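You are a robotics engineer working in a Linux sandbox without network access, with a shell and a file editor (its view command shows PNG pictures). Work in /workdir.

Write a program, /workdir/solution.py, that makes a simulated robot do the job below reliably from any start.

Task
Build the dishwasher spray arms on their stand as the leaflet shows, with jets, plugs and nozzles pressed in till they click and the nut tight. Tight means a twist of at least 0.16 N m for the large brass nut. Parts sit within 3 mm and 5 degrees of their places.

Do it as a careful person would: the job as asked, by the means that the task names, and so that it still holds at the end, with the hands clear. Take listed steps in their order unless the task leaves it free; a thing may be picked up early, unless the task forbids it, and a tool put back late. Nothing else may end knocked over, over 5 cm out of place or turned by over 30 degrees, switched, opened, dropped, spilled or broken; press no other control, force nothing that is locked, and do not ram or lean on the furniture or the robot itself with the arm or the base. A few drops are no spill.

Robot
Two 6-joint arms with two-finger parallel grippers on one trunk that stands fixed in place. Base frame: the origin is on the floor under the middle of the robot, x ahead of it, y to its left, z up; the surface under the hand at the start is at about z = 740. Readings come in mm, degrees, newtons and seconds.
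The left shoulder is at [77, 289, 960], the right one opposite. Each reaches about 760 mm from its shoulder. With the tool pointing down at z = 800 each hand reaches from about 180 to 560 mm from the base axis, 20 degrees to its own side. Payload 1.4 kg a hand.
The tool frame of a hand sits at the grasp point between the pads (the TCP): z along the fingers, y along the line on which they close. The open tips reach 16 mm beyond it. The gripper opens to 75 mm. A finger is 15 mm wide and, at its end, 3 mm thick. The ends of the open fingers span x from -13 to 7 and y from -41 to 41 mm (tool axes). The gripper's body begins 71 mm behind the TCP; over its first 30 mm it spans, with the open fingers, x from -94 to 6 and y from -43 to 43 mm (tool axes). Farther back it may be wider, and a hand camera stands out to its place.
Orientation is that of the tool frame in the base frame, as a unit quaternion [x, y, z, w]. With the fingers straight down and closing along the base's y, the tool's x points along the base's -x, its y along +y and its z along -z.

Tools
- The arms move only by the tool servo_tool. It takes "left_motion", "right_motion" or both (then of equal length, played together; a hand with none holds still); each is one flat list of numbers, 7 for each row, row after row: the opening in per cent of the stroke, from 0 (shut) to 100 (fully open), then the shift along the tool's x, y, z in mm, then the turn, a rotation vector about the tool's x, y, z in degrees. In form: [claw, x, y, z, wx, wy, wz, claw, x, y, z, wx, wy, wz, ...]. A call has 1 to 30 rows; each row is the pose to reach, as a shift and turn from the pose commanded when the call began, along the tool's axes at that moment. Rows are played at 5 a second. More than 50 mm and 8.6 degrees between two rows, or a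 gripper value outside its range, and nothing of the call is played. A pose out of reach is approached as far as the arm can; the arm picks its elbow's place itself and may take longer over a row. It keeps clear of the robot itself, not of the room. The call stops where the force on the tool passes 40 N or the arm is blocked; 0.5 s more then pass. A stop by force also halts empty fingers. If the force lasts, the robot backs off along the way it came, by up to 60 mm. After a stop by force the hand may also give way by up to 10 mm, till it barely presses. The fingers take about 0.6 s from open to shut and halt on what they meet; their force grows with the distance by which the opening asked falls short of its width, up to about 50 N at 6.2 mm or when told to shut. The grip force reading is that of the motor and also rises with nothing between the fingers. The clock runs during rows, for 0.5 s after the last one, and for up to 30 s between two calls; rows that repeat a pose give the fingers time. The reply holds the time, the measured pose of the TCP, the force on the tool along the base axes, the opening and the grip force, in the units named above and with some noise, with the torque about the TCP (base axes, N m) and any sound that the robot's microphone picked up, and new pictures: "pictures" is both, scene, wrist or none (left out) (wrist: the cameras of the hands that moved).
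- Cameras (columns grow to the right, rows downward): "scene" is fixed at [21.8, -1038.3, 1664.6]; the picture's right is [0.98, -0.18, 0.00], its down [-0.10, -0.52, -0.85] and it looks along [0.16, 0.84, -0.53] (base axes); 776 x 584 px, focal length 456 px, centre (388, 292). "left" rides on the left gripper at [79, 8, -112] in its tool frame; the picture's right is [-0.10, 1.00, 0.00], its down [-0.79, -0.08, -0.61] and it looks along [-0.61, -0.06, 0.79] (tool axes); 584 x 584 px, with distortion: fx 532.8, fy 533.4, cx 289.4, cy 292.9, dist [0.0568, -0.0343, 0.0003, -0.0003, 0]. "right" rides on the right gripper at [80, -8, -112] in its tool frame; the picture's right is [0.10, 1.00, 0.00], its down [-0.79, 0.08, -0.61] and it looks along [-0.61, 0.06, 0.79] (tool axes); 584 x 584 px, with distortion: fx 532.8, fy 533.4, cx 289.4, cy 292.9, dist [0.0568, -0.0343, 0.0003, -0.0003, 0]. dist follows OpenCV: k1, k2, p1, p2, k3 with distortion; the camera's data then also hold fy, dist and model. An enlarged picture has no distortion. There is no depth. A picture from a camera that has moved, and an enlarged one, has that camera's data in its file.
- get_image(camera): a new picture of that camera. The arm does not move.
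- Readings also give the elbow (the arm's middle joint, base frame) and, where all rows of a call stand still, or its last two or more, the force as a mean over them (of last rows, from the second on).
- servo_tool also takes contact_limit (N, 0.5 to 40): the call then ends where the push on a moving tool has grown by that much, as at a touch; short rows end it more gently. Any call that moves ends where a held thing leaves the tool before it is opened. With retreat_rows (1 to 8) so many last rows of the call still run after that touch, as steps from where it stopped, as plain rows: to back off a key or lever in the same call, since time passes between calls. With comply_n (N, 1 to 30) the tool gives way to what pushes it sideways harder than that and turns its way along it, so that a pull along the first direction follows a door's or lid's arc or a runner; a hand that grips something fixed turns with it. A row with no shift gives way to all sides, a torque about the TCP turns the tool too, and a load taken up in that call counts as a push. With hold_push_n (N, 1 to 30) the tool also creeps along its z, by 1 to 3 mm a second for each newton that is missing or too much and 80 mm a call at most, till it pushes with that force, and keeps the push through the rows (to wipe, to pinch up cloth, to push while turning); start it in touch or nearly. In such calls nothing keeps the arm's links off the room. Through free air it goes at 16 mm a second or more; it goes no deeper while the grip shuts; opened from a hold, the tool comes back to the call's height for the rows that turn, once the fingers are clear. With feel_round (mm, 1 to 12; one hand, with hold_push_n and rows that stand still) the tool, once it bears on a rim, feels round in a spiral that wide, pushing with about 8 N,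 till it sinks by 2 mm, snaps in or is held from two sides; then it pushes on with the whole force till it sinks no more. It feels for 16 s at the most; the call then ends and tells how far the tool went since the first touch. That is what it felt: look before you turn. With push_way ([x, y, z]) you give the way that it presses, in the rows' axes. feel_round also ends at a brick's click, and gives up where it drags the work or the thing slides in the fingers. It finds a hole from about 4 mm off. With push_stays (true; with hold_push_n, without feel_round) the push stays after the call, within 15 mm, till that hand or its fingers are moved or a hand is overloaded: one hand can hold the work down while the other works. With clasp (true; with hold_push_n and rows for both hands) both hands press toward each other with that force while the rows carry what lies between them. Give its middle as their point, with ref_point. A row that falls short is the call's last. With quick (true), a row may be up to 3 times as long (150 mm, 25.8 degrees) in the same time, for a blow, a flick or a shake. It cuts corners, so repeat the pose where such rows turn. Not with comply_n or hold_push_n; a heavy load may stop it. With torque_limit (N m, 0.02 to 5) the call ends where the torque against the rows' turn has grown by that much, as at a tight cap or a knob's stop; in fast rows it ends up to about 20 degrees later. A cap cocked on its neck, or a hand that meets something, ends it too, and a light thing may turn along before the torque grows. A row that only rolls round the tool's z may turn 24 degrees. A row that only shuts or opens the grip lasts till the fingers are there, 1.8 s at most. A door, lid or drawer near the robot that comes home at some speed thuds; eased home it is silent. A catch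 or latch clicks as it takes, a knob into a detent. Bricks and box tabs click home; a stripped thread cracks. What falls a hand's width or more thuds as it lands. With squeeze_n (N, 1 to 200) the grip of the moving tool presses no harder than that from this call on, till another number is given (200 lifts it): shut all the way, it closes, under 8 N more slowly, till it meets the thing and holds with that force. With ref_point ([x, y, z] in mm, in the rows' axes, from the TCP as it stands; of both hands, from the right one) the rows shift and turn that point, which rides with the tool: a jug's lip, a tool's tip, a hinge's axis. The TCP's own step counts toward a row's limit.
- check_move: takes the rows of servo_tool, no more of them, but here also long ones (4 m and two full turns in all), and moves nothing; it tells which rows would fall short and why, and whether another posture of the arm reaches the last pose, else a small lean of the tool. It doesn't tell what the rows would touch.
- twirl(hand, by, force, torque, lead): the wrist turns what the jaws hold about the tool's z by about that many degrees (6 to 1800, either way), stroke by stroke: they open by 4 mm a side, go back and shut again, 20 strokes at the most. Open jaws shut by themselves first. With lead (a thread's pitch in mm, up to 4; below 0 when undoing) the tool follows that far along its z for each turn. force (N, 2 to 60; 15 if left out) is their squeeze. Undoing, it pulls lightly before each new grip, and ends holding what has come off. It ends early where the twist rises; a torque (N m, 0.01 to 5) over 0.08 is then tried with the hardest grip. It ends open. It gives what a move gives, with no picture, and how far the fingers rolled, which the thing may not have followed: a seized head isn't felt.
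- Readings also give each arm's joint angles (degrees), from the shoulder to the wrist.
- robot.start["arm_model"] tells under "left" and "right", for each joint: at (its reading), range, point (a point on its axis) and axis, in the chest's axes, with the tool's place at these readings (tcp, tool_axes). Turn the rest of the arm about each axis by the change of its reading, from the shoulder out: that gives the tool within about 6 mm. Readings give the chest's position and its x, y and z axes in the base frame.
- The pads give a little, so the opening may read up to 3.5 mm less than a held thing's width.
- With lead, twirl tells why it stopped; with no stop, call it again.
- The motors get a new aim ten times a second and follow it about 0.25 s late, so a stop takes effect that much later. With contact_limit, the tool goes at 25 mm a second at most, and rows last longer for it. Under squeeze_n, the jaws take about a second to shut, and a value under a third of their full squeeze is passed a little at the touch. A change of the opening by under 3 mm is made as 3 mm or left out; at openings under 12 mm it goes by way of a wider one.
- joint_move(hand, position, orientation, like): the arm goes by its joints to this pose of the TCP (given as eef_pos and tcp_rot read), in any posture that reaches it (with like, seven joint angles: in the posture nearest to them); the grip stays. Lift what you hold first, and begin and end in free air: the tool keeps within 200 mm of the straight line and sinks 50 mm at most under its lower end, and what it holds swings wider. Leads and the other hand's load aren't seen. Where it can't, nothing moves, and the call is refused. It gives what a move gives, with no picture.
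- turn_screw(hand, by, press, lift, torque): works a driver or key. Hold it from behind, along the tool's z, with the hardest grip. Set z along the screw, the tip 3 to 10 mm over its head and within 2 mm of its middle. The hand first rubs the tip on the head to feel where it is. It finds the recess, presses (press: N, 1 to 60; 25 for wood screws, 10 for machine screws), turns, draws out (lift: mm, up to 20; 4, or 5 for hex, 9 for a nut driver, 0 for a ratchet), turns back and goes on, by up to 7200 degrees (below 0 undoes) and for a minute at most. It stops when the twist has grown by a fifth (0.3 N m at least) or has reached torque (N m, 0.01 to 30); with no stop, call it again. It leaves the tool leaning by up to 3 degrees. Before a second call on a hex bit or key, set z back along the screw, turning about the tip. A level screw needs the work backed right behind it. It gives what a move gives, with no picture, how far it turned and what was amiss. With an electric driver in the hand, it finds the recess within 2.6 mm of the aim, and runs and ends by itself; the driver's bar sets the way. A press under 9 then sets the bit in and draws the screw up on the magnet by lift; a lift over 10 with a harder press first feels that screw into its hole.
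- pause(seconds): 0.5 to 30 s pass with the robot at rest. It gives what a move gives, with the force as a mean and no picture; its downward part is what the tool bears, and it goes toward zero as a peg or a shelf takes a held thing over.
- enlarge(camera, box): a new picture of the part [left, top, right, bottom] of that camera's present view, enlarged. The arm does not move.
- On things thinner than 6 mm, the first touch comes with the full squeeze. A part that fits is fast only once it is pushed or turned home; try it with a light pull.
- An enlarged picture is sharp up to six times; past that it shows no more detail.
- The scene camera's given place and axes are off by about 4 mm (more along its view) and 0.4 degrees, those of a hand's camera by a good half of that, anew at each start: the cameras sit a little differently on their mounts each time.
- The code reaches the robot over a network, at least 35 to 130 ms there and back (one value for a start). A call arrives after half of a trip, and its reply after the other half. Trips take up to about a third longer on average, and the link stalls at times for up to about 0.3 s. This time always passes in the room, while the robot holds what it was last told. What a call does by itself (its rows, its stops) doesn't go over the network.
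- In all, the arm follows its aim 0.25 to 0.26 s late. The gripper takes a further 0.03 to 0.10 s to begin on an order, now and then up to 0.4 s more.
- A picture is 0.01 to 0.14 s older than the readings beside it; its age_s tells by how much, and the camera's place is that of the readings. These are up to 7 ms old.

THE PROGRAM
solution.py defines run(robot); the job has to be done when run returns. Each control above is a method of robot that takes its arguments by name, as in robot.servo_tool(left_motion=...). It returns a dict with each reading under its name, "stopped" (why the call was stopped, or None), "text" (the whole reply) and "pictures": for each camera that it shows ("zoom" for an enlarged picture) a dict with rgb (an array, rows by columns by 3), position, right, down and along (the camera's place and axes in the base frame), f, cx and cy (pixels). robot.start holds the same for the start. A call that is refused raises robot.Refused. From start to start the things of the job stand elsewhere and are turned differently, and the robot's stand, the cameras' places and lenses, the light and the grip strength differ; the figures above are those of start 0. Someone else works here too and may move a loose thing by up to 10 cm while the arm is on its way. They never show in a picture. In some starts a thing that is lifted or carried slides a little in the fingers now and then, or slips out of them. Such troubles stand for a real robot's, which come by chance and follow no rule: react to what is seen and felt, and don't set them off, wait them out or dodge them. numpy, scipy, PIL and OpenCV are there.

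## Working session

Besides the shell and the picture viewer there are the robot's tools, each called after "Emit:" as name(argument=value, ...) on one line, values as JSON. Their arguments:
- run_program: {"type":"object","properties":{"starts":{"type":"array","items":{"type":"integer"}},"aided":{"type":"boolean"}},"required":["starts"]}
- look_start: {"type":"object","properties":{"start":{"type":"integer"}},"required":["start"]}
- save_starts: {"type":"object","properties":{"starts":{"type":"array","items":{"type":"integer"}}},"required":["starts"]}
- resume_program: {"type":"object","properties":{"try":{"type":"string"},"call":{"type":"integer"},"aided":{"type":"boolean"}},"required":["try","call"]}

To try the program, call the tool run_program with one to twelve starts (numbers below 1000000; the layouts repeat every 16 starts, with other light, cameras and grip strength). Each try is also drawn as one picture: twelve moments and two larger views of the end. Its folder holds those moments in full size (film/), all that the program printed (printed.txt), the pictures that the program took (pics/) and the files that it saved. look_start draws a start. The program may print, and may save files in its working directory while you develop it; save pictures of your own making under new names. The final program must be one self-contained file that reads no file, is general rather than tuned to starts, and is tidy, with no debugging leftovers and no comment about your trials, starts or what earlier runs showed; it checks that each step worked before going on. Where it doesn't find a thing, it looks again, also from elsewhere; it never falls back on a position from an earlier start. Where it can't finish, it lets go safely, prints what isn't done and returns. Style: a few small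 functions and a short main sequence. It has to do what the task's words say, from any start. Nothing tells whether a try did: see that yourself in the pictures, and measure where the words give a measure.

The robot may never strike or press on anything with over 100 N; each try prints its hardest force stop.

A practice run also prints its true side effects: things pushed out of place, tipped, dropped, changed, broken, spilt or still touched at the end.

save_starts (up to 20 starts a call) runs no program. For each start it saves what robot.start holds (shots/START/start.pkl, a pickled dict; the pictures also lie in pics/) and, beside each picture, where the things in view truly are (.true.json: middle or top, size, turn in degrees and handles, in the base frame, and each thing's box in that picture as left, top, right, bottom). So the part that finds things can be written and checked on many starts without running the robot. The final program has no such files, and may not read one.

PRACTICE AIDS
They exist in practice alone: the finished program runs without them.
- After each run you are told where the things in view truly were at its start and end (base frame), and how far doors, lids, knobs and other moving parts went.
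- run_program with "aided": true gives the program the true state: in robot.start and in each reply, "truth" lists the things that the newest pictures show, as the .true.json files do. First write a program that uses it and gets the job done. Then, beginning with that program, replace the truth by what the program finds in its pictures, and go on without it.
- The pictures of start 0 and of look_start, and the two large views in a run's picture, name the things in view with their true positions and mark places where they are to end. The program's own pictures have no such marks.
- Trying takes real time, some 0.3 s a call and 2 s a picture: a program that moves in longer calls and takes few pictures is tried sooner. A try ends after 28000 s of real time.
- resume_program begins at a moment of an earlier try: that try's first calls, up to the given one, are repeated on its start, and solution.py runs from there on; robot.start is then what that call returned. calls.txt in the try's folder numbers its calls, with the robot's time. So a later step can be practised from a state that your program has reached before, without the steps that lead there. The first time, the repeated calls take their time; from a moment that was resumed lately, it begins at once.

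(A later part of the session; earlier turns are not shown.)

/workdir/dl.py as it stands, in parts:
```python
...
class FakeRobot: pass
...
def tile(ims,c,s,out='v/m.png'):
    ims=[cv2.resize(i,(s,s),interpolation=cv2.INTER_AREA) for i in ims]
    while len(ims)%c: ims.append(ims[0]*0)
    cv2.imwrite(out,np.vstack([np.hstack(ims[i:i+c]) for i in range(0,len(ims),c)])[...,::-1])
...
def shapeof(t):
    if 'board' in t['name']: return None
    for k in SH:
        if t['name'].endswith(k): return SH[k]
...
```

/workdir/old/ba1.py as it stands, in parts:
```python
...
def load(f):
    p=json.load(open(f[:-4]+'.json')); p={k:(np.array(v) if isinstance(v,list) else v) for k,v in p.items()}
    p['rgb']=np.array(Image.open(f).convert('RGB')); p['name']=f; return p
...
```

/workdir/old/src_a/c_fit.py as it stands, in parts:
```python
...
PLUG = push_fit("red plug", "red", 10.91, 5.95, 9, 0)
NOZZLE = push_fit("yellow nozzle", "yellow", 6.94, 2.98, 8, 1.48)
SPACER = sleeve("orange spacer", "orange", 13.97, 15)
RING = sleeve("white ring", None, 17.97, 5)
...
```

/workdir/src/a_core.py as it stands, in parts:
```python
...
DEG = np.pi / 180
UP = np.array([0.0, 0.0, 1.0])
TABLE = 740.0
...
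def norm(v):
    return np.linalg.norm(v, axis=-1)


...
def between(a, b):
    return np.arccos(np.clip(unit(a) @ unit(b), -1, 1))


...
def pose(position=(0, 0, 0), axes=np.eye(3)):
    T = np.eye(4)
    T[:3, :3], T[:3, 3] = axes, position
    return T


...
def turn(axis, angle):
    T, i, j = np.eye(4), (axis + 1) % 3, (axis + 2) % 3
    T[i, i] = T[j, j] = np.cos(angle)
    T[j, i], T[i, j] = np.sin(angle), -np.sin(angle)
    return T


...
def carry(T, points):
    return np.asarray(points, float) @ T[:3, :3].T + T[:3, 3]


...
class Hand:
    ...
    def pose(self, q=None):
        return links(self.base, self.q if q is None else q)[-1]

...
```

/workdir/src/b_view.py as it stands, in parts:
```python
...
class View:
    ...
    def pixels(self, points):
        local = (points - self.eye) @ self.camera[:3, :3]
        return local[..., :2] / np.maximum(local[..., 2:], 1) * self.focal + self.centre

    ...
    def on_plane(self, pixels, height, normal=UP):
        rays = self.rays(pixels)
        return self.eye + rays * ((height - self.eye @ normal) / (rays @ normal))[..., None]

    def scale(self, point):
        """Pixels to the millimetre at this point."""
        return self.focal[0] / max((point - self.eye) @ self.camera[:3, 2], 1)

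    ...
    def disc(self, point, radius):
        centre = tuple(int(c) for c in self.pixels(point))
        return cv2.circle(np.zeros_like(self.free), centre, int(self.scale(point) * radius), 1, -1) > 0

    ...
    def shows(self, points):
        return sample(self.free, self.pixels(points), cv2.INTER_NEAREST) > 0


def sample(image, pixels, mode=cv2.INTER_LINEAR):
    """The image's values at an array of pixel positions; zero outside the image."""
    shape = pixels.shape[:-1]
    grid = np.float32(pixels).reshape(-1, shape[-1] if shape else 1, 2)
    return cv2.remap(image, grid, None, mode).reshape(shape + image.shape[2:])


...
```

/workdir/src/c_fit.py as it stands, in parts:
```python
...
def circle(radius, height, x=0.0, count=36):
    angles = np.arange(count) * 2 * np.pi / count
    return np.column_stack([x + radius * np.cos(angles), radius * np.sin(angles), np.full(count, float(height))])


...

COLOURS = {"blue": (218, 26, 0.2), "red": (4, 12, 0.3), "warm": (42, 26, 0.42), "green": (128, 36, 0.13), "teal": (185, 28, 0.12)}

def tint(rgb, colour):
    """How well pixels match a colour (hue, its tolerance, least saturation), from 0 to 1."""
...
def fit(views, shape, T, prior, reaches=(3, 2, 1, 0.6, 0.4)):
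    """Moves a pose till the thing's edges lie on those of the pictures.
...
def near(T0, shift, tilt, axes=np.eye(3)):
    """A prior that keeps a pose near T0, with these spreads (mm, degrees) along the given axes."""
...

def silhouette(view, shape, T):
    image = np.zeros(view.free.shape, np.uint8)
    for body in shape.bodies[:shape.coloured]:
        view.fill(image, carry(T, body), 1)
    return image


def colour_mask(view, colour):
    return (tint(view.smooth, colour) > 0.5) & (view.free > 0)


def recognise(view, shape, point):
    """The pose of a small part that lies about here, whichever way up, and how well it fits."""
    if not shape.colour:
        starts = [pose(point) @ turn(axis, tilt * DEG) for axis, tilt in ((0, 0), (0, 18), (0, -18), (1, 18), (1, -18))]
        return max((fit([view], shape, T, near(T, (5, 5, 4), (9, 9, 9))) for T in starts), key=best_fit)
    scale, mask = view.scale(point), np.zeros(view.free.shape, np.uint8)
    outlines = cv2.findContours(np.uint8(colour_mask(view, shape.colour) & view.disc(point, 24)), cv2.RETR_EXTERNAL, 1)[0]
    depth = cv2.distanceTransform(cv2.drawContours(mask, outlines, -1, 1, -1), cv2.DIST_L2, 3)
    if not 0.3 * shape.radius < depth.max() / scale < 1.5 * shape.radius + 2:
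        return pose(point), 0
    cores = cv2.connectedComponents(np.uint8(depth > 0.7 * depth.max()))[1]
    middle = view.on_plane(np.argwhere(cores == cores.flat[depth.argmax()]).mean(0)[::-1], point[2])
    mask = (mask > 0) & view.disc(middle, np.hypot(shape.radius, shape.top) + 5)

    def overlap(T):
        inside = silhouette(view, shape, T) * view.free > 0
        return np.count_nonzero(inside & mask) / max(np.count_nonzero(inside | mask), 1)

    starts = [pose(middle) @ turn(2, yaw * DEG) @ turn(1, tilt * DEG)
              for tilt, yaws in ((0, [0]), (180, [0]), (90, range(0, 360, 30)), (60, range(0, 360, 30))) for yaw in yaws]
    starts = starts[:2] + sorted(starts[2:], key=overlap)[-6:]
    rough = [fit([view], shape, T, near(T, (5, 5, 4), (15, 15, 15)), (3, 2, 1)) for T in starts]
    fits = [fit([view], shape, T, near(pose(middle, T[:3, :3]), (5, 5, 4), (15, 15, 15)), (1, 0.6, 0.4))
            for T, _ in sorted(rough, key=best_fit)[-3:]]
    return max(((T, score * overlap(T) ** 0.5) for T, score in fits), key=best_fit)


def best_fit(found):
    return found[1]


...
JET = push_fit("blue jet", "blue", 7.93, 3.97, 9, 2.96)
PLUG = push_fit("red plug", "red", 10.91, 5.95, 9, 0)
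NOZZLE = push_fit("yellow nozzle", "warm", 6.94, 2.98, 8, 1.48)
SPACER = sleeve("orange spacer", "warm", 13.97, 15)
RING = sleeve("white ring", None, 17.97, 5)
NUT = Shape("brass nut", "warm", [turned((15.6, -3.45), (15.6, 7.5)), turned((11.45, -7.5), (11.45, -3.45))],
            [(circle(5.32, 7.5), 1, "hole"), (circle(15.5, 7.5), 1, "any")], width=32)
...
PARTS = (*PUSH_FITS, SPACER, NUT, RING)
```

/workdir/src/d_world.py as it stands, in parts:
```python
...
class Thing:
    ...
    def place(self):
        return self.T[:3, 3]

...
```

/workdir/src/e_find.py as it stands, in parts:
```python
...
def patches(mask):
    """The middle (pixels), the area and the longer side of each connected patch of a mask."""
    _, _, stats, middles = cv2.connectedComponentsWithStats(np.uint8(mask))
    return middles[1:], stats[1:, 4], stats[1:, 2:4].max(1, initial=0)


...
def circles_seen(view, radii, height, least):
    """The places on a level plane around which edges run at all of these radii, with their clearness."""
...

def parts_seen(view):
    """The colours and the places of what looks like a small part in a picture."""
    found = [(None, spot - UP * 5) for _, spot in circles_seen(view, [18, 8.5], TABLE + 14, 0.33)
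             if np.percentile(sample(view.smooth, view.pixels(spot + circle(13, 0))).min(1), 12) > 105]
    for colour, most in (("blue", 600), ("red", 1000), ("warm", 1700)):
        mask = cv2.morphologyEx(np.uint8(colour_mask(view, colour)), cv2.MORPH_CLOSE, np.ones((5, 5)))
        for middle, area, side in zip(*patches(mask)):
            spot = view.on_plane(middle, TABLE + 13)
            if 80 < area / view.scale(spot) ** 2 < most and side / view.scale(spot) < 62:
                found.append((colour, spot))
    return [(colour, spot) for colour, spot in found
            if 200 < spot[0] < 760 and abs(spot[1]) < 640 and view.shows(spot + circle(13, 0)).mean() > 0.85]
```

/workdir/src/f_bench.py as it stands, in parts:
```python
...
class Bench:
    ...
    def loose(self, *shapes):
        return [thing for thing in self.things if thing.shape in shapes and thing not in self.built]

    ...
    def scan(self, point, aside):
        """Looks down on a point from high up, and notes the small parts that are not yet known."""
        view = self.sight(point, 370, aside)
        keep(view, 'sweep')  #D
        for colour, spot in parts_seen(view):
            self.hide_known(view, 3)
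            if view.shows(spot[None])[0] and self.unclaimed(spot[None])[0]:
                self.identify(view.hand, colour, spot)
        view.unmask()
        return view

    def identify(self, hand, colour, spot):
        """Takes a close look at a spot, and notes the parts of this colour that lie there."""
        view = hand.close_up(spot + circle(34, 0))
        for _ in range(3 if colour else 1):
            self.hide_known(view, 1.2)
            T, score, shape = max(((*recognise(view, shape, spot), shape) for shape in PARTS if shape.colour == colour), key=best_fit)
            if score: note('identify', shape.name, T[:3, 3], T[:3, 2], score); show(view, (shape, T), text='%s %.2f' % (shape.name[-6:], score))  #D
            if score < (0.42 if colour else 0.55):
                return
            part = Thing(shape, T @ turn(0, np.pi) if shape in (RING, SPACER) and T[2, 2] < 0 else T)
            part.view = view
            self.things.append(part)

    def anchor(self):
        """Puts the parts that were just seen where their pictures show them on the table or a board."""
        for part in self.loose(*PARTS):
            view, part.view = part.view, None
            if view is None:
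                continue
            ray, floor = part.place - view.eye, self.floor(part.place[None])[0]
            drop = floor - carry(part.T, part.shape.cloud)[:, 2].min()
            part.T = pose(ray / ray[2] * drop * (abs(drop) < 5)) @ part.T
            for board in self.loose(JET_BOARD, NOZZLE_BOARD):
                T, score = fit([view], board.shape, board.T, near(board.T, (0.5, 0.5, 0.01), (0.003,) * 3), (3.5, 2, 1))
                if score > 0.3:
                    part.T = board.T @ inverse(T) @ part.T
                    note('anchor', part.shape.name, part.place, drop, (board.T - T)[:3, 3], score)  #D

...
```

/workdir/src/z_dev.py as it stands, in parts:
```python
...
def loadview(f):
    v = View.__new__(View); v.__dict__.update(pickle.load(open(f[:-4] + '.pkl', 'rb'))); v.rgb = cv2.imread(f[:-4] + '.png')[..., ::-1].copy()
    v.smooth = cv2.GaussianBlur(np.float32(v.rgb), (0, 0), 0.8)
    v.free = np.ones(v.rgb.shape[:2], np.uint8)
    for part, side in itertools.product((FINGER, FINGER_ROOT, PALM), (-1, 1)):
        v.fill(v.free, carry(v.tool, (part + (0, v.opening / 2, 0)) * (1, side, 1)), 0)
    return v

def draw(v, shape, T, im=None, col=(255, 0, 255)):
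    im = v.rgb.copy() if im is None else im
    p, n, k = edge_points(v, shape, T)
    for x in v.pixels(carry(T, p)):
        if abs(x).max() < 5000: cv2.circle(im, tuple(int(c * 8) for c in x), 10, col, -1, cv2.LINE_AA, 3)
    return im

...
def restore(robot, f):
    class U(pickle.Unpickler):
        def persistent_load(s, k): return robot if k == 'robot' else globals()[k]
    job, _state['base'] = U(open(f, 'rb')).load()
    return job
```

Emit:
run_program(starts=[32,33,34,35,36,37,38,39], aided=true)

```text
start 32: the program ran to its end; ended at 130 s after 76 calls; force stops 0; side effects: none; picture: runs/035_start32/film.png
truly, at the start (base frame, mm): spray arm stand middle [532.0, -80.0, 812.0], turned 69.0 degrees; white bearing ring middle [462.0, -483.0, 745.0], turned -6.0 degrees; steel wash arm middle [388.0, -60.0, 765.0], turned -90.0 degrees; orange spacer middle [407.0, -417.0, 763.0], turned 139.0 degrees; green rinse arm middle [325.0, -60.0, 762.0], turned -90.0 degrees; white bearing ring middle [596.0, -492.0, 745.0], turned -46.0 degrees; blue wash jet middle [401.0, 307.0, 756.0], turned -170.0 degrees; blue wash jet middle [368.0, 296.0, 748.0], turned -42.0 degrees; red end plug middle [332.0, 195.0, 750.0], turned 69.0 degrees; yellow rinse nozzle middle [335.0, -339.0, 747.0], turned 101.0 degrees; yellow rinse nozzle middle [359.0, -438.0, 747.0], turned 58.0 degrees; yellow rinse nozzle middle [562.0, -270.0, 755.0], turned -163.0 degrees; yellow rinse nozzle middle [463.0, -312.0, 755.0], turned 164.0 degrees; large brass nut middle [471.0, -257.0, 755.0], turned 147.0 degrees; arm rest board middle [358.0, -60.0, 747.0], turned -90.0 degrees; rinse nozzle board middle [470.0, -350.0, 750.0], turned -90.0 degrees
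truly, at the end (base frame, mm): spray arm stand middle [532.0, -80.0, 812.0], turned 69.0 degrees; white bearing ring middle [462.0, -483.0, 745.0], turned -6.0 degrees; steel wash arm middle [388.0, -60.0, 765.0], turned -90.0 degrees; orange spacer middle [407.0, -417.0, 763.0], turned 139.0 degrees; green rinse arm middle [325.0, -60.0, 762.0], turned -90.0 degrees; white bearing ring middle [596.0, -492.0, 745.0], turned -46.0 degrees; blue wash jet middle [600.0, 256.0, 748.0], turned 111.0 degrees; blue wash jet middle [468.0, 311.0, 756.0], turned -156.0 degrees; blue wash jet middle [502.0, 267.0, 756.0], turned -151.0 degrees; blue wash jet middle [401.0, 307.0, 756.0], turned -170.0 degrees; blue wash jet middle [566.0, 290.0, 756.0], turned -176.0 degrees; red end plug middle [433.0, 153.0, 758.0], turned -26.0 degrees; red end plug middle [332.0, 195.0, 750.0], turned 69.0 degrees; yellow rinse nozzle middle [335.0, -339.0, 747.0], turned 101.0 degrees; yellow rinse nozzle middle [359.0, -438.0, 747.0], turned 58.0 degrees; yellow rinse nozzle middle [463.0, -312.0, 755.0], turned 164.0 degrees

start 33: the program ran to its end; ended at 128 s after 80 calls; force stops 0; side effects: none; picture: runs/035_start33/film.png
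truly, at the start (base frame, mm): spray arm stand middle [594.0, 60.0, 812.0], turned -97.0 degrees; white bearing ring middle [518.0, -261.0, 753.0], turned -9.0 degrees; steel wash arm middle [443.0, -1.0, 765.0], turned -97.0 degrees; orange spacer middle [459.0, -322.0, 763.0], turned 72.0 degrees; green rinse arm middle [381.0, 7.0, 762.0], turned -97.0 degrees; white bearing ring middle [378.0, -243.0, 745.0], turned 173.0 degrees; blue wash jet middle [648.0, 173.0, 748.0], turned 134.0 degrees; blue wash jet middle [409.0, 291.0, 748.0], turned 121.0 degrees; blue wash jet middle [452.0, 356.0, 756.0], turned -33.0 degrees; blue wash jet middle [416.0, 231.0, 748.0], turned -90.0 degrees; red end plug middle [663.0, 267.0, 750.0], turned -77.0 degrees; red end plug middle [518.0, 377.0, 758.0], turned 45.0 degrees; yellow rinse nozzle middle [412.0, -419.0, 747.0], turned 120.0 degrees; yellow rinse nozzle middle [647.0, -288.0, 747.0], turned 55.0 degrees; yellow rinse nozzle middle [513.0, -355.0, 755.0], turned -167.0 degrees; yellow rinse nozzle middle [472.0, -442.0, 747.0], turned -75.0 degrees
truly, at the end (base frame, mm): spray arm stand middle [594.0, 60.0, 812.0], turned -97.0 degrees; white bearing ring middle [518.0, -261.0, 753.0], turned -9.0 degrees; steel wash arm middle [443.0, -1.0, 765.0], turned -97.0 degrees; orange spacer middle [459.0, -322.0, 763.0], turned 72.0 degrees; green rinse arm middle [381.0, 7.0, 762.0], turned -97.0 degrees; white bearing ring middle [378.0, -243.0, 745.0], turned 173.0 degrees; blue wash jet middle [558.0, 352.0, 756.0], turned -51.0 degrees; blue wash jet middle [612.0, 371.0, 756.0], turned -157.0 degrees; blue wash jet middle [648.0, 173.0, 748.0], turned 134.0 degrees; blue wash jet middle [409.0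, 291.0, 748.0], turned 121.0 degrees; blue wash jet middle [452.0, 356.0, 756.0], turned -33.0 degrees; blue wash jet middle [416.0, 231.0, 748.0], turned -90.0 degrees; red end plug middle [663.0, 267.0, 750.0], turned -77.0 degrees; red end plug middle [518.0, 377.0, 758.0], turned 45.0 degrees; yellow rinse nozzle middle [412.0, -419.0, 747.0], turned 120.0 degrees; yellow rinse nozzle middle [647.0, -288.0, 747.0], turned 55.0 degrees

start 34: the program ran to its end; ended at 128 s after 82 calls; force stops 0; side effects: none; picture: runs/035_start34/film.png
truly, at the start (base frame, mm): spray arm stand middle [590.0, -3.0, 812.0], turned -66.0 degrees; white bearing ring middle [524.0, -176.0, 753.0], turned -70.0 degrees; steel wash arm middle [443.0, 25.0, 765.0], turned -92.0 degrees; orange spacer middle [520.0, -244.0, 763.0], turned -179.0 degrees; green rinse arm middle [354.0, 37.0, 756.0], turned 87.0 degrees; white bearing ring middle [366.0, -206.0, 745.0], turned -31.0 degrees; blue wash jet middle [520.0, 380.0, 756.0], turned 21.0 degrees; blue wash jet middle [545.0, 425.0, 756.0], turned -7.0 degrees; blue wash jet middle [457.0, 245.0, 756.0], turned -38.0 degrees; blue wash jet middle [379.0, 316.0, 748.0], turned -125.0 degrees; blue wash jet middle [445.0, 389.0, 756.0], turned -23.0 degrees; red end plug middle [614.0, 265.0, 750.0], turned -73.0 degrees; red end plug middle [405.0, 382.0, 758.0], turned -2.0 degrees; yellow rinse nozzle middle [612.0, -401.0, 747.0], turned -47.0 degrees; yellow rinse nozzle middle [553.0, -364.0, 750.0], turned -101.0 degrees; yellow rinse nozzle middle [605.0, -257.0, 755.0], turned -60.0 degrees
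truly, at the end (base frame, mm): spray arm stand middle [590.0, -3.0, 812.0], turned -66.0 degrees; white bearing ring middle [524.0, -176.0, 753.0], turned -70.0 degrees; steel wash arm middle [443.0, 25.0, 765.0], turned -92.0 degrees; orange spacer middle [520.0, -244.0, 763.0], turned -179.0 degrees; green rinse arm middle [354.0, 37.0, 756.0], turned 87.0 degrees; white bearing ring middle [366.0, -206.0, 745.0], turned -31.0 degrees; blue wash jet middle [520.0, 380.0, 756.0], turned 21.0 degrees; blue wash jet middle [545.0, 425.0, 756.0], turned -7.0 degrees; blue wash jet middle [457.0, 245.0, 756.0], turned -38.0 degrees; blue wash jet middle [379.0, 316.0, 748.0], turned -125.0 degrees; blue wash jet middle [621.0, 329.0, 748.0], turned -16.0 degrees; blue wash jet middle [445.0, 389.0, 756.0], turned -23.0 degrees; red end plug middle [614.0, 265.0, 750.0], turned -73.0 degrees; red end plug middle [405.0, 382.0, 758.0], turned -2.0 degrees; yellow rinse nozzle middle [612.0, -401.0, 747.0], turned -47.0 degrees; yellow rinse nozzle middle [553.0, -364.0, 750.0], turned -101.0 degrees

start 35: the program ran to its end; ended at 131 s after 77 calls; force stops 0; side effects: none; picture: runs/035_start35/film.png
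truly, at the start (base frame, mm): spray arm stand middle [590.0, 118.0, 812.0], turned -79.0 degrees; white bearing ring middle [518.0, -59.0, 753.0], turned 151.0 degrees; steel wash arm middle [448.0, 128.0, 765.0], turned -93.0 degrees; orange spacer middle [451.0, -286.0, 753.0], turned 12.0 degrees; green rinse arm middle [385.0, 131.0, 762.0], turned -93.0 degrees; white bearing ring middle [372.0, -110.0, 745.0], turned -27.0 degrees; blue wash jet middle [501.0, 514.0, 756.0], turned 135.0 degrees; blue wash jet middle [416.0, 486.0, 748.0], turned 75.0 degrees; blue wash jet middle [567.0, 562.0, 748.0], turned -7.0 degrees; blue wash jet middle [513.0, 342.0, 756.0], turned 111.0 degrees; blue wash jet middle [494.0, 381.0, 756.0], turned 135.0 degrees; blue wash jet middle [392.0, 411.0, 748.0], turned -72.0 degrees; red end plug middle [460.0, 455.0, 761.0], turned -90.0 degrees; red end plug middle [565.0, 344.0, 759.0], turned 170.0 degrees; yellow rinse nozzle middle [372.0, -201.0, 747.0], turned -109.0 degrees; yellow rinse nozzle middle [631.0, -160.0, 747.0], turned 44.0 degrees
truly, at the end (base frame, mm): spray arm stand middle [590.0, 118.0, 812.0], turned -79.0 degrees; white bearing ring middle [518.0, -59.0, 753.0], turned 151.0 degrees; steel wash arm middle [448.0, 128.0, 765.0], turned -93.0 degrees; orange spacer middle [451.0, -286.0, 753.0], turned 12.0 degrees; green rinse arm middle [385.0, 131.0, 762.0], turned -93.0 degrees; white bearing ring middle [372.0, -110.0, 745.0], turned -27.0 degrees; blue wash jet middle [501.0, 514.0, 756.0], turned 135.0 degrees; blue wash jet middle [513.0, 342.0, 756.0], turned 111.0 degrees; blue wash jet middle [494.0, 381.0, 756.0], turned 135.0 degrees; blue wash jet middle [392.0, 411.0,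 748.0], turned -72.0 degrees; red end plug middle [460.0, 455.0, 761.0], turned -90.0 degrees; red end plug middle [565.0, 344.0, 759.0], turned 170.0 degrees; yellow rinse nozzle middle [372.0, -201.0, 747.0], turned -109.0 degrees; yellow rinse nozzle middle [631.0, -160.0, 747.0], turned 44.0 degrees; yellow rinse nozzle middle [384.0, -168.0, 747.0], turned -132.0 degrees; yellow rinse nozzle middle [523.0, -125.0, 755.0], turned -110.0 degrees

start 36: the program ran to its end; ended at 127 s after 85 calls; force stops 0; side effects: none; picture: runs/035_start36/film.png
truly, at the start (base frame, mm): spray arm stand middle [526.0, -27.0, 812.0], turned 171.0 degrees; white bearing ring middle [397.0, -292.0, 753.0], turned 12.0 degrees; steel wash arm middle [386.0, -49.0, 765.0], turned -94.0 degrees; orange spacer middle [320.0, -266.0, 755.0], turned -1.0 degrees; green rinse arm middle [322.0, -67.0, 762.0], turned -98.0 degrees; white bearing ring middle [511.0, -441.0, 752.0], turned -8.0 degrees; blue wash jet middle [492.0, 207.0, 756.0], turned 162.0 degrees; blue wash jet middle [382.0, 301.0, 756.0], turned -147.0 degrees; blue wash jet middle [555.0, 323.0, 756.0], turned -145.0 degrees; blue wash jet middle [423.0, 306.0, 756.0], turned -141.0 degrees; blue wash jet middle [633.0, 282.0, 748.0], turned 45.0 degrees; blue wash jet middle [540.0, 147.0, 756.0], turned -115.0 degrees; red end plug middle [356.0, 144.0, 750.0], turned 84.0 degrees; red end plug middle [393.0, 172.0, 758.0], turned 176.0 degrees; yellow rinse nozzle middle [475.0, -397.0, 755.0], turned 121.0 degrees; yellow rinse nozzle middle [438.0, -352.0, 755.0], turned 73.0 degrees
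truly, at the end (base frame, mm): spray arm stand middle [526.0, -27.0, 812.0], turned 171.0 degrees; white bearing ring middle [397.0, -292.0, 753.0], turned 12.0 degrees; steel wash arm middle [386.0, -49.0, 765.0], turned -94.0 degrees; orange spacer middle [320.0, -266.0, 755.0], turned -1.0 degrees; green rinse arm middle [322.0, -67.0, 762.0], turned -98.0 degrees; white bearing ring middle [511.0, -441.0, 752.0], turned -8.0 degrees; blue wash jet middle [492.0, 207.0, 756.0], turned 162.0 degrees; blue wash jet middle [382.0, 301.0, 756.0], turned -147.0 degrees; blue wash jet middle [555.0, 323.0, 756.0], turned -145.0 degrees; blue wash jet middle [423.0, 306.0, 756.0], turned -141.0 degrees; blue wash jet middle [633.0, 282.0, 748.0], turned 45.0 degrees; blue wash jet middle [540.0, 147.0, 756.0], turned -115.0 degrees; red end plug middle [356.0, 144.0, 750.0], turned 84.0 degrees; red end plug middle [393.0, 172.0, 758.0], turned 176.0 degrees; yellow rinse nozzle middle [475.0, -397.0, 755.0], turned 121.0 degrees; yellow rinse nozzle middle [438.0, -352.0, 755.0], turned 73.0 degrees

start 37: the program ran to its end; ended at 130 s after 79 calls; force stops 0; side effects: none; picture: runs/035_start37/film.png
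truly, at the start (base frame, mm): spray arm stand middle [490.0, 1.0, 812.0], turned -71.0 degrees; white bearing ring middle [340.0, -219.0, 753.0], turned 126.0 degrees; steel wash arm middle [338.0, -12.0, 765.0], turned -88.0 degrees; orange spacer middle [502.0, -427.0, 755.0], turned -15.0 degrees; green rinse arm middle [275.0, -14.0, 762.0], turned -88.0 degrees; white bearing ring middle [524.0, -331.0, 753.0], turned 110.0 degrees; blue wash jet middle [295.0, 339.0, 748.0], turned 81.0 degrees; blue wash jet middle [497.0, 365.0, 756.0], turned -54.0 degrees; blue wash jet middle [453.0, 241.0, 756.0], turned 169.0 degrees; blue wash jet middle [347.0, 232.0, 756.0], turned -92.0 degrees; blue wash jet middle [345.0, 416.0, 748.0], turned 85.0 degrees; blue wash jet middle [379.0, 371.0, 756.0], turned 38.0 degrees; red end plug middle [513.0, 285.0, 758.0], turned -147.0 degrees; red end plug middle [426.0, 428.0, 750.0], turned 131.0 degrees; yellow rinse nozzle middle [362.0, -293.0, 755.0], turned 51.0 degrees; yellow rinse nozzle middle [281.0, -283.0, 747.0], turned 86.0 degrees
truly, at the end (base frame, mm): spray arm stand middle [490.0, 1.0, 812.0], turned -71.0 degrees; white bearing ring middle [340.0, -219.0, 753.0], turned 126.0 degrees; steel wash arm middle [338.0, -12.0, 765.0], turned -88.0 degrees; orange spacer middle [502.0, -427.0, 755.0], turned -15.0 degrees; green rinse arm middle [275.0, -14.0, 762.0], turned -88.0 degrees; white bearing ring middle [524.0, -331.0, 753.0], turned 110.0 degrees; blue wash jet middle [295.0, 339.0, 748.0], turned 81.0 degrees; blue wash jet middle [497.0, 365.0, 756.0], turned -54.0 degrees; blue wash jet middle [453.0, 241.0, 756.0], turned 169.0 degrees; blue wash jet middle [347.0, 232.0, 756.0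], turned -92.0 degrees; blue wash jet middle [345.0, 416.0, 748.0], turned 85.0 degrees; blue wash jet middle [379.0, 371.0, 756.0], turned 38.0 degrees; red end plug middle [513.0, 285.0, 758.0], turned -147.0 degrees; red end plug middle [426.0, 428.0, 750.0], turned 131.0 degrees; yellow rinse nozzle middle [362.0, -293.0, 755.0], turned 51.0 degrees; yellow rinse nozzle middle [281.0, -283.0, 747.0], turned 86.0 degrees

start 38: the program ran to its end; ended at 128 s after 81 calls; force stops 0; side effects: none; picture: runs/035_start38/film.png
truly, at the start (base frame, mm): spray arm stand middle [456.0, 159.0, 812.0], turned -91.0 degrees; white bearing ring middle [277.0, -279.0, 745.0], turned 45.0 degrees; steel wash arm middle [338.0, 140.0, 765.0], turned -90.0 degrees; orange spacer middle [268.0, -64.0, 755.0], turned 169.0 degrees; green rinse arm middle [275.0, 140.0, 762.0], turned -90.0 degrees; blue wash jet middle [358.0, 347.0, 756.0], turned -1.0 degrees; blue wash jet middle [376.0, 454.0, 756.0], turned 9.0 degrees; blue wash jet middle [409.0, 342.0, 756.0], turned -10.0 degrees; blue wash jet middle [269.0, 398.0, 748.0], turned 39.0 degrees; red end plug middle [491.0, 518.0, 758.0], turned -20.0 degrees; red end plug middle [510.0, 375.0, 758.0], turned -52.0 degrees; yellow rinse nozzle middle [537.0, -231.0, 747.0], turned 117.0 degrees; yellow rinse nozzle middle [537.0, -179.0, 747.0], turned -165.0 degrees; yellow rinse nozzle middle [538.0, -142.0, 747.0], turned 20.0 degrees; yellow rinse nozzle middle [414.0, -284.0, 747.0], turned -176.0 degrees; arm rest board middle [308.0, 140.0, 747.0], turned -90.0 degrees
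truly, at the end (base frame, mm): spray arm stand middle [456.0, 159.0, 812.0], turned -91.0 degrees; white bearing ring middle [277.0, -279.0, 745.0], turned 45.0 degrees; steel wash arm middle [338.0, 140.0, 765.0], turned -90.0 degrees; orange spacer middle [268.0, -64.0, 755.0], turned 169.0 degrees; green rinse arm middle [275.0, 140.0, 762.0], turned -90.0 degrees; white bearing ring middle [364.0, -132.0, 753.0], turned -76.0 degrees; blue wash jet middle [409.0, 342.0, 756.0], turned -10.0 degrees; blue wash jet middle [521.0, 417.0, 750.0], turned 14.0 degrees; red end plug middle [491.0, 518.0, 758.0], turned -20.0 degrees; red end plug middle [510.0, 375.0, 758.0], turned -52.0 degrees; yellow rinse nozzle middle [537.0, -231.0, 747.0], turned 117.0 degrees; yellow rinse nozzle middle [414.0, -284.0, 747.0], turned -176.0 degrees; large brass nut middle [421.0, -68.0, 755.0], turned -75.0 degrees; arm rest board middle [308.0, 140.0, 747.0], turned -90.0 degrees; spray arm leaflet middle [657.0, 332.0, 873.0], turned -87.0 degrees; wash jet board middle [413.0, 430.0, 750.0], turned -87.0 degrees

start 39: the program ran to its end; ended at 133 s after 81 calls; force stops 0; side effects: none; picture: runs/035_start39/film.png
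truly, at the start (base frame, mm): spray arm stand middle [484.0, -54.0, 812.0], turned -163.0 degrees; white bearing ring middle [495.0, -423.0, 745.0], turned 110.0 degrees; steel wash arm middle [338.0, -10.0, 765.0], turned -90.0 degrees; orange spacer middle [268.0, -318.0, 755.0], turned -150.0 degrees; green rinse arm middle [275.0, -10.0, 762.0], turned -90.0 degrees; white bearing ring middle [367.0, -217.0, 753.0], turned 29.0 degrees; blue wash jet middle [297.0, 287.0, 750.0], turned 179.0 degrees; blue wash jet middle [384.0, 201.0, 756.0], turned 168.0 degrees; blue wash jet middle [584.0, 408.0, 748.0], turned -163.0 degrees; blue wash jet middle [439.0, 194.0, 756.0], turned -175.0 degrees; blue wash jet middle [440.0, 336.0, 756.0], turned -13.0 degrees; blue wash jet middle [378.0, 331.0, 756.0], turned 162.0 degrees; red end plug middle [334.0, 211.0, 758.0], turned -162.0 degrees; red end plug middle [548.0, 239.0, 750.0], turned -26.0 degrees; yellow rinse nozzle middle [288.0, -242.0, 747.0], turned -120.0 degrees; yellow rinse nozzle middle [392.0, -451.0, 747.0], turned 144.0 degrees
truly, at the end (base frame, mm): spray arm stand middle [484.0, -54.0, 812.0], turned -163.0 degrees; white bearing ring middle [495.0, -423.0, 745.0], turned 110.0 degrees; steel wash arm middle [338.0, -10.0, 765.0], turned -90.0 degrees; orange spacer middle [268.0, -318.0, 755.0], turned -150.0 degrees; green rinse arm middle [275.0, -10.0, 762.0], turned -90.0 degrees; white bearing ring middle [367.0, -217.0, 753.0], turned 29.0 degrees; blue wash jet middle [297.0, 287.0, 750.0], turned 179.0 degrees; blue wash jet middle [384.0, 201.0, 756.0], turned 168.0 degrees; blue wash jet middle [584.0, 408.0, 748.0], turned -163.0 degrees; blue wash jet middle [439.0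, 194.0, 756.0], turned -175.0 degrees; blue wash jet middle [440.0, 336.0, 756.0], turned -13.0 degrees; blue wash jet middle [378.0, 331.0, 756.0], turned 162.0 degrees; red end plug middle [334.0, 211.0, 758.0], turned -162.0 degrees; red end plug middle [548.0, 239.0, 750.0], turned -26.0 degrees; yellow rinse nozzle middle [288.0, -242.0, 747.0], turned -120.0 degrees; yellow rinse nozzle middle [392.0, -451.0, 747.0], turned 144.0 degrees
```

```bash
cd /workdir; cat > sv.py <<'E'
from dl import *
for d in sorted(glob.glob('runs/%s_*'%sys.argv[1])):
    try: b=restore(FakeRobot(),d+'/cp_surveyed.pkl')
    except Exception as e: print(d,open(d+'/notes.txt').read()[-500:]); continue
    tr_=[t for t in pickle.load(open(d+'/things.pkl','rb')) if shapeof(t)]; P=b.loose(*PARTS); errs=[]; bad=[]
    for t in tr_:
        m=[p for p in P if norm(carry(p.T,UP*(p.shape.top+p.shape.bottom)/2)-t['centre'])<9]
        if not m: bad.append(('miss',t['name'],t['centre'])); continue
        p=m[0]; P.remove(p); e=carry(p.T,UP*(p.shape.top+p.shape.bottom)/2)-t['centre']; errs.append(e); tilt=between(p.T[:3,2],UP)/DEG
        if p.shape is not shapeof(t) or min(abs(tilt-t['tilt']),abs(180-tilt-t['tilt']) if p.shape in (RING,SPACER) else 99)>6: bad.append(('wrong',t['name'],t['centre'],t['tilt'],p.shape.name,round(tilt)))
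    sc=sorted(float(l.split()[-1]) for l in open(d+'/notes.txt') if 'identify' in l)
    print(d[5:],open(d+'/notes.txt').read().split('\n')[-2][:12],len(tr_),len(errs),'max',abs(np.array(errs)).max(0).round(1),bad,'extra',[(p.shape.name,p.place.round()) for p in P],[x for x in sc if 0.3<x<0.66])
E
timeout 100 python sv.py 035
```

```text
035_start32 [76 296s] CH 16 15 max [4.2 2.8 0.5] [('miss', 'orange spacer', [407.0, -417.0, 763.0])] extra [('brass nut', array([ 415., -434.,  738.]))] [0.33, 0.49, 0.53, 0.63]
035_start33 [80 291s] CH 16 14 max [2.2 4.1 0.7] [('miss', 'orange spacer', [459.0, -322.0, 763.0]), ('miss', 'yellow rinse nozzle', [647.0, -288.0, 747.0])] extra [] [0.32, 0.37, 0.5, 0.65]
035_start34 [82 296s] CH 15 12 max [2.5 2.5 0.8] [('miss', 'orange spacer', [520.0, -244.0, 763.0]), ('miss', 'yellow rinse nozzle', [605.0, -257.0, 755.0]), ('miss', 'yellow rinse nozzle', [404.0, -318.0, 747.0])] extra [] [0.34, 0.36, 0.51]
035_start35 [77 286s] CH 13 13 max [1.6 1.7 1.3] [('wrong', 'yellow rinse nozzle', [372.0, -201.0, 747.0], 90, 'yellow nozzle', 97)] extra [('yellow nozzle', array([ 529., -125.,  755.])), ('yellow nozzle', array([ 387., -165.,  747.])), ('brass nut', array([ 508., -193.,  755.]))] [0.46]
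035_start36 [85 299s] CH 15 14 max [3.3 4.6 0.8] [('wrong', 'yellow rinse nozzle', [475.0, -397.0, 755.0], 90, 'yellow nozzle', 80), ('miss', 'yellow rinse nozzle', [416.0, -487.0, 747.0])] extra [('white ring', array([343., -77., 730.])), ('brass nut', array([ 340., -447.,  748.]))] [0.34, 0.42, 0.57, 0.59, 0.62]
035_start37 [79 292s] CH 14 14 max [2.2 3.3 1.3] [] extra [('yellow nozzle', array([ 538., -271.,  747.])), ('brass nut', array([ 365., -391.,  755.])), ('white ring', array([289., -16., 733.]))] [0.51, 0.56, 0.56, 0.64, 0.65]
035_start38 [81 293s] CH 16 15 max [2.7 1.9 0.9] [('miss', 'yellow rinse nozzle', [537.0, -179.0, 747.0])] extra [] [0.34, 0.36, 0.36, 0.43, 0.57, 0.64]
035_start39 [81 312s] CH 15 14 max [2.4 3.7 1.5] [('wrong', 'blue wash jet', [297.0, 287.0, 750.0], 180, 'blue jet', 169), ('miss', 'yellow rinse nozzle', [522.0, -343.0, 747.0])] extra [('brass nut', array([ 323., -377.,  756.]))] [0.33, 0.41, 0.43, 0.51, 0.58, 0.65]
```

```bash
cd /workdir; cat > t2.py <<'E'
from dl import *
ims=[]
for s,pts in ((32,[(407,-417,763)]),(33,[(459,-322,763),(647,-288,747)]),(34,[(520,-244,763),(605,-257,755),(404,-318,747)]),(36,[(475,-397,755),(416,-487,747),(343,-77,730)]),(38,[(537,-179,747)]),(39,[(297,287,750),(522,-343,747)])):
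    fs=sorted(glob.glob('runs/035_start%d/views/*.png'%s)); V=[loadview(f) for f in fs]
    for p in pts:
        p=np.array(p,float); c=[(v.scale(p)-norm(v.pixels(p)-292)/500,f,v) for f,v in zip(fs,V) if v.shows(p[None])[0]]
        sc,f,v=max(c,key=lambda x:x[0])
        if sc<4:
            x,y=np.clip(v.pixels(p).astype(int),50,533); im=cv2.resize(v.rgb[y-50:y+50,x-50:x+50],(584,584)); m=colour_mask(v,'warm')[y-50:y+50,x-50:x+50]
        else: im=cv2.imread(f[:-3]+'jpg')[...,::-1].copy(); m=colour_mask(v,'warm')
        im[-200:,-200:]=cv2.resize(np.uint8(m)*255,(200,200))[...,None]; ims.append(im); print(s,p,f[-7:],round(sc,1))
tile(ims,4,400)
E
timeout 200 python t2.py
```

```text
32 [ 407. -417.  763.] 011.png 7.7
33 [ 459. -322.  763.] 020.png 8.9
33 [ 647. -288.  747.] 021.png 7.1
34 [ 520. -244.  763.] 017.png 9.1
34 [ 605. -257.  755.] 021.png 8.0
34 [ 404. -318.  747.] 010.png 7.6
36 [ 475. -397.  755.] 019.png 8.5
36 [ 416. -487.  747.] 022.png 8.0
36 [343. -77. 730.] 005.png 7.7
38 [ 537. -179.  747.] 021.png 8.3
39 [297. 287. 750.] 030.png 8.2
39 [ 522. -343.  747.] 022.png 8.2
```

View /workdir/v/m.png

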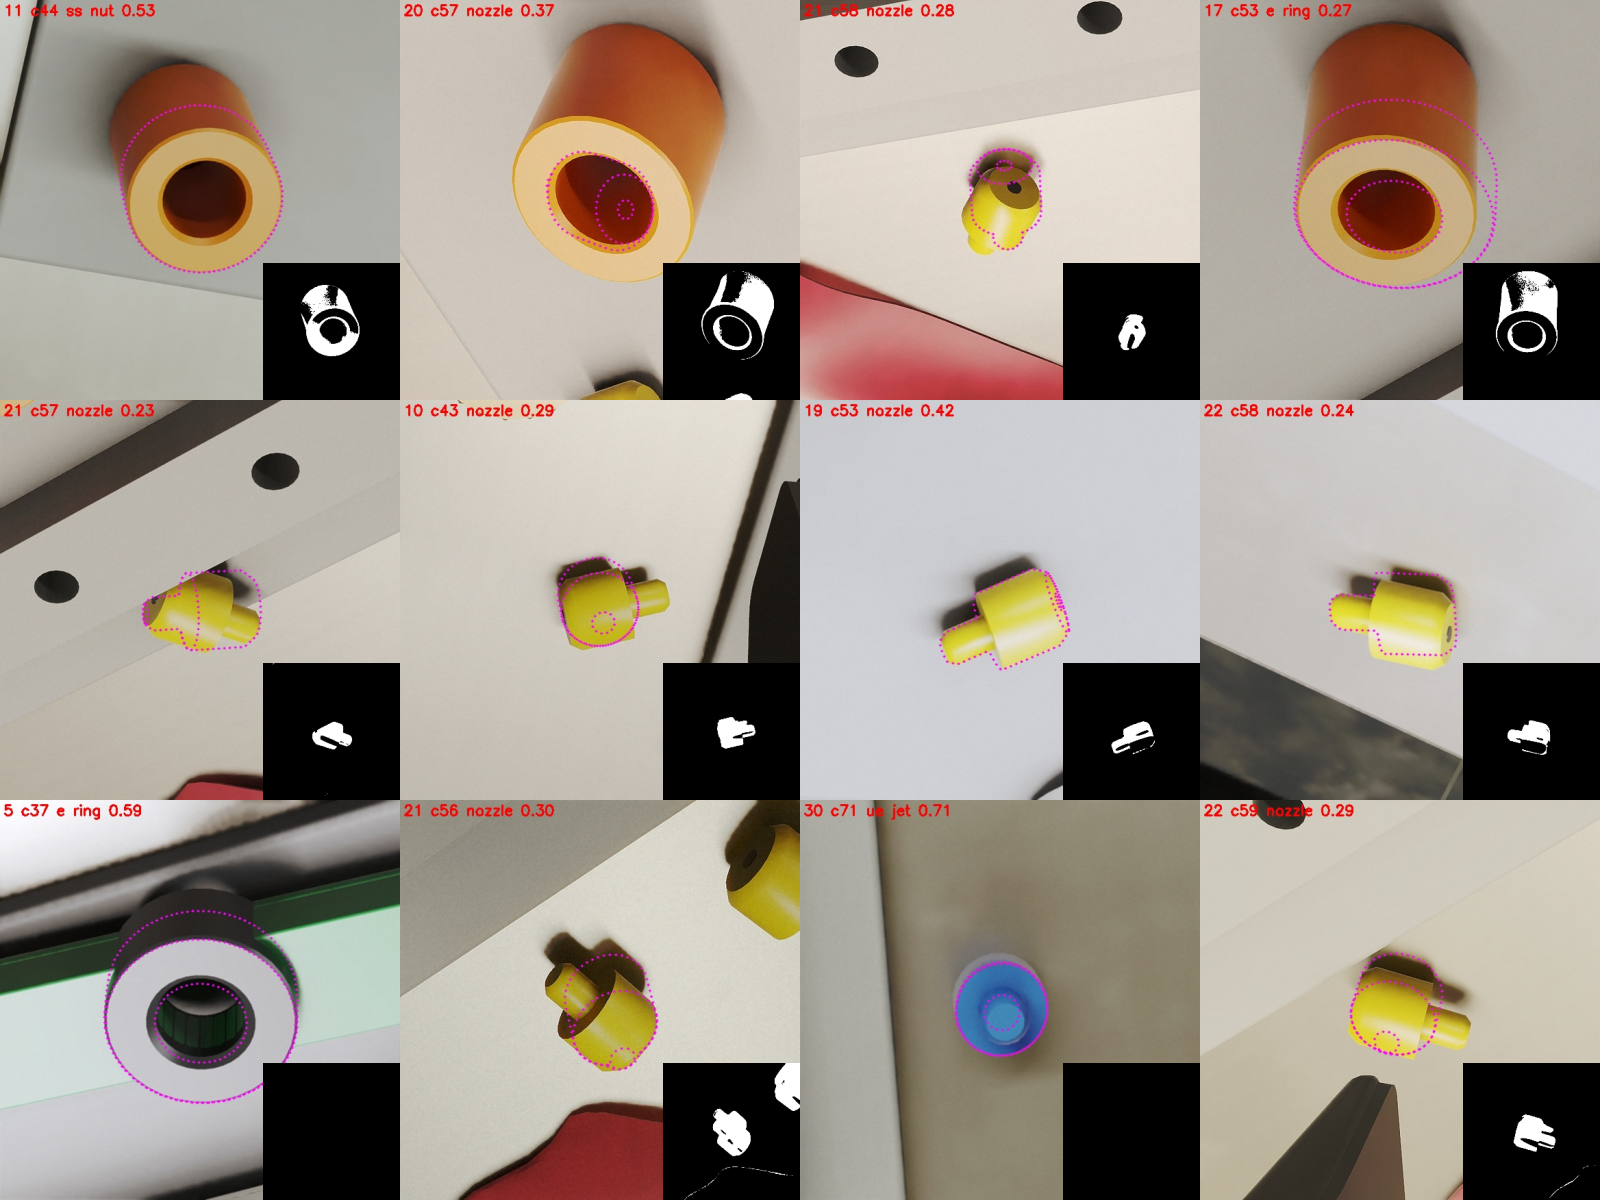

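```bash
cd /workdir; python - <<'E'
s=open('src/c_fit.py').read()
a=s.index('def silhouette'); b=s.index('def best_fit')
s=s[:a]+'''def colour_mask(view, colour):
    return (tint(view.smooth, colour) > 0.5) & (view.free > 0)


def recognise(view, shape, point):
    """The pose of a small part that lies about here, whichever way up, and how well it fits."""
    if not shape.colour:
        starts = [pose(point) @ turn(axis, tilt * DEG) for axis, tilt in ((0, 0), (0, 18), (0, -18), (1, 18), (1, -18))]
        return max((fit([view], shape, T, near(T, (5, 5, 4), (9, 9, 9))) for T in starts), key=best_fit)
    small, free = (cv2.resize(np.float32(image), None, None, 0.25, 0.25, cv2.INTER_AREA) for image in (view.smooth, view.free))
    colour = tint(small, shape.colour) * np.clip(small.max(2) / 60 - 0.6, 0, 1) * free
    reach = int((shape.radius + 14) * view.scale(point) / 4)

    def contrast(T, window):
        """How much more colour there is within the outline than around it, at best, and the pose for that."""
        inside = np.zeros((2 * reach + 1,) * 2, np.float32)
        for body in shape.bodies:
            corners = (view.pixels(carry(T, body)) - view.pixels(T[:3, 3])) / 4 + reach
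            cv2.fillConvexPoly(inside, cv2.convexHull(np.int32(corners * 8)), 1, shift=3)
        around = cv2.dilate(inside, np.ones((9, 9))) - inside
        answer = cv2.filter2D(colour, -1, inside / inside.sum() - 0.8 * around / around.sum(), borderType=cv2.BORDER_CONSTANT)
        _, best, _, pixel = cv2.minMaxLoc(answer * view.disc(T[:3, 3], window)[2::4, 2::4])
        return pose(view.on_plane(np.array(pixel) * 4 + 1.5, T[2, 3]), T[:3, :3]), max(best, 0)

    starts = [contrast(pose(point) @ turn(2, yaw * DEG) @ turn(1, tilt * DEG), 18)
              for tilt, yaws in ((0, [0]), (180, [0]), (90, range(0, 360, 24)), (60, range(0, 360, 40))) for yaw in yaws]
    starts = [T for T, answer in starts[:2] + sorted(starts[2:], key=best_fit)[-5:] if answer > 0.25]
    rough = [fit([view], shape, T, near(T, (3, 3, 4), (15, 15, 15)), (2, 1.4, 1)) for T in starts]
    fits = [fit([view], shape, T, near(T, (3, 3, 4), (15, 15, 15)), (1, 0.6, 0.4)) for T, _ in sorted(rough, key=best_fit)[-3:]]
    return max(((T, score * contrast(T, 0.6)[1] ** 0.5) for T, score in fits), key=best_fit, default=(pose(point), 0))


'''+s[b:]
s=s.replace('''COLOURS = {"blue": (218, 26, 0.2), "red": (4, 12, 0.3), "warm": (42, 26, 0.42), "green": (128, 36, 0.13), "teal": (185, 28, 0.12)}''','''COLOURS = {"blue": (218, 26, 0.2), "red": (4, 12, 0.3), "warm": (42, 26, 0.42), "yellow": (52, 18, 0.36),
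           "orange": (26, 20, 0.3), "green": (128, 36, 0.13), "teal": (185, 28, 0.12)}''')
s=s.replace('"yellow nozzle", "warm"','"yellow nozzle", "yellow"').replace('"orange spacer", "warm"','"orange spacer", "orange"')
open('src/c_fit.py','w').write(s)
s=open('src/e_find.py').read()
s=s[:s.index('def parts_seen')]+'''def parts_seen(view):
    """The places of what looks like a small part in a picture, each with the shapes that it may have."""
    found = [([RING], spot - UP * 5) for _, spot in circles_seen(view, [18, 8.5], TABLE + 14, 0.33)
             if np.percentile(sample(view.smooth, view.pixels(spot + circle(13, 0))).min(1), 12) > 105]
    for colour, most, shapes in (("warm", 1700, [NOZZLE, SPACER, NUT]), ("blue", 600, [JET]), ("red", 1000, [PLUG])):
        mask = cv2.morphologyEx(np.uint8(colour_mask(view, colour)), cv2.MORPH_CLOSE, np.ones((5, 5)))
        for middle, area, side in zip(*patches(mask)):
            spot = view.on_plane(middle, TABLE + 13)
            if 80 < area / view.scale(spot) ** 2 < most and side / view.scale(spot) < 62:
                found.append((shapes, spot))
    return [(shapes, spot) for shapes, spot in found[::-1]
            if 200 < spot[0] < 760 and abs(spot[1]) < 640 and view.shows(spot + circle(13, 0)).mean() > 0.85]
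'''
s=s.replace('(("warm", 1700, [NOZZLE, SPACER, NUT]), ("blue", 600, [JET]), ("red", 1000, [PLUG]))','(("red", 1000, [PLUG]), ("blue", 600, [JET]), ("warm", 1700, [NOZZLE, SPACER, NUT]))')
open('src/e_find.py','w').write(s)
s=open('src/f_bench.py').read()
s=s.replace('for colour, spot in parts_seen','for shapes, spot in parts_seen').replace('self.identify(view.hand, colour, spot)','self.identify(view.hand, shapes, spot)').replace('def identify(self, hand, colour, spot)','def identify(self, hand, shapes, spot)').replace('notes the parts of this colour that','notes the parts of these shapes that')
s=s.replace('circle(34, 0)','circle(37, 0)').replace('range(3 if colour else 1)','range(1 if RING in shapes else 3)').replace('for shape in PARTS if shape.colour == colour)','for shape in shapes)').replace('(0.42 if colour else 0.55)','(0.42 if shape.colour else 0.55)')
s=s.replace('''            part.T = pose(ray''','''            if abs(drop) > 15:
                self.things.remove(part)
            part.T = pose(ray''')
open('src/f_bench.py','w').write(s)
E
cat > t2.py <<'E'
from dl import *
ims=[]; good=[]; t0=time.time(); n=0
for s in map(int,sys.argv[1:]):
    d='runs/035_start%d'%s; tr_=[t for t in pickle.load(open(d+'/things.pkl','rb')) if shapeof(t)]; last=None
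    for f in sorted(glob.glob(d+'/views/*.png')):
        v=loadview(f)
        if isinstance(v.tag,str) or v.call==last: continue
        last=v.call; name=v.tag[0][0]; shapes=[sh for sh in PARTS if sh.name==name]
        if shapes[0] in (NOZZLE,SPACER,NUT): shapes=[NOZZLE,SPACER,NUT]
        if shapes[0] is RING: continue
        spot=v.on_plane(np.array([291.5,291.5]),753); r=sorted(((*recognise(v,sh,spot),sh) for sh in shapes),key=best_fit); T,sc,sh=r[-1]; n+=1
        c=carry(T,UP*(sh.top+sh.bottom)/2); t=min(tr_,key=lambda t:norm(c-t['centre'])); tilt=between(T[:3,2],UP)/DEG
        ok=norm(c-t['centre'])<8 and shapeof(t) is sh and min(abs(tilt-t['tilt']),abs(180-tilt-t['tilt']) if sh is SPACER else 99)<7
        if ok: good.append(sc)
        if (not ok and sc>0.3) or (ok and sc<0.5):
            im=draw(v,sh,T); cv2.putText(im,'%d %s %s %.2f t%d'%(s,ok,sh.name[-6:],sc,tilt),(5,40),0,1.2,(255,0,0),2); ims.append(im)
print(n,len(good),np.percentile(good,[0,10,50]),(time.time()-t0)/n); tile(ims[:20],5,300)
E
timeout 500 python t2.py 32 33 34 35 36 37 38 39
```

```text
152 110 [0.45 0.62 0.76] 1.0218944502504248
```

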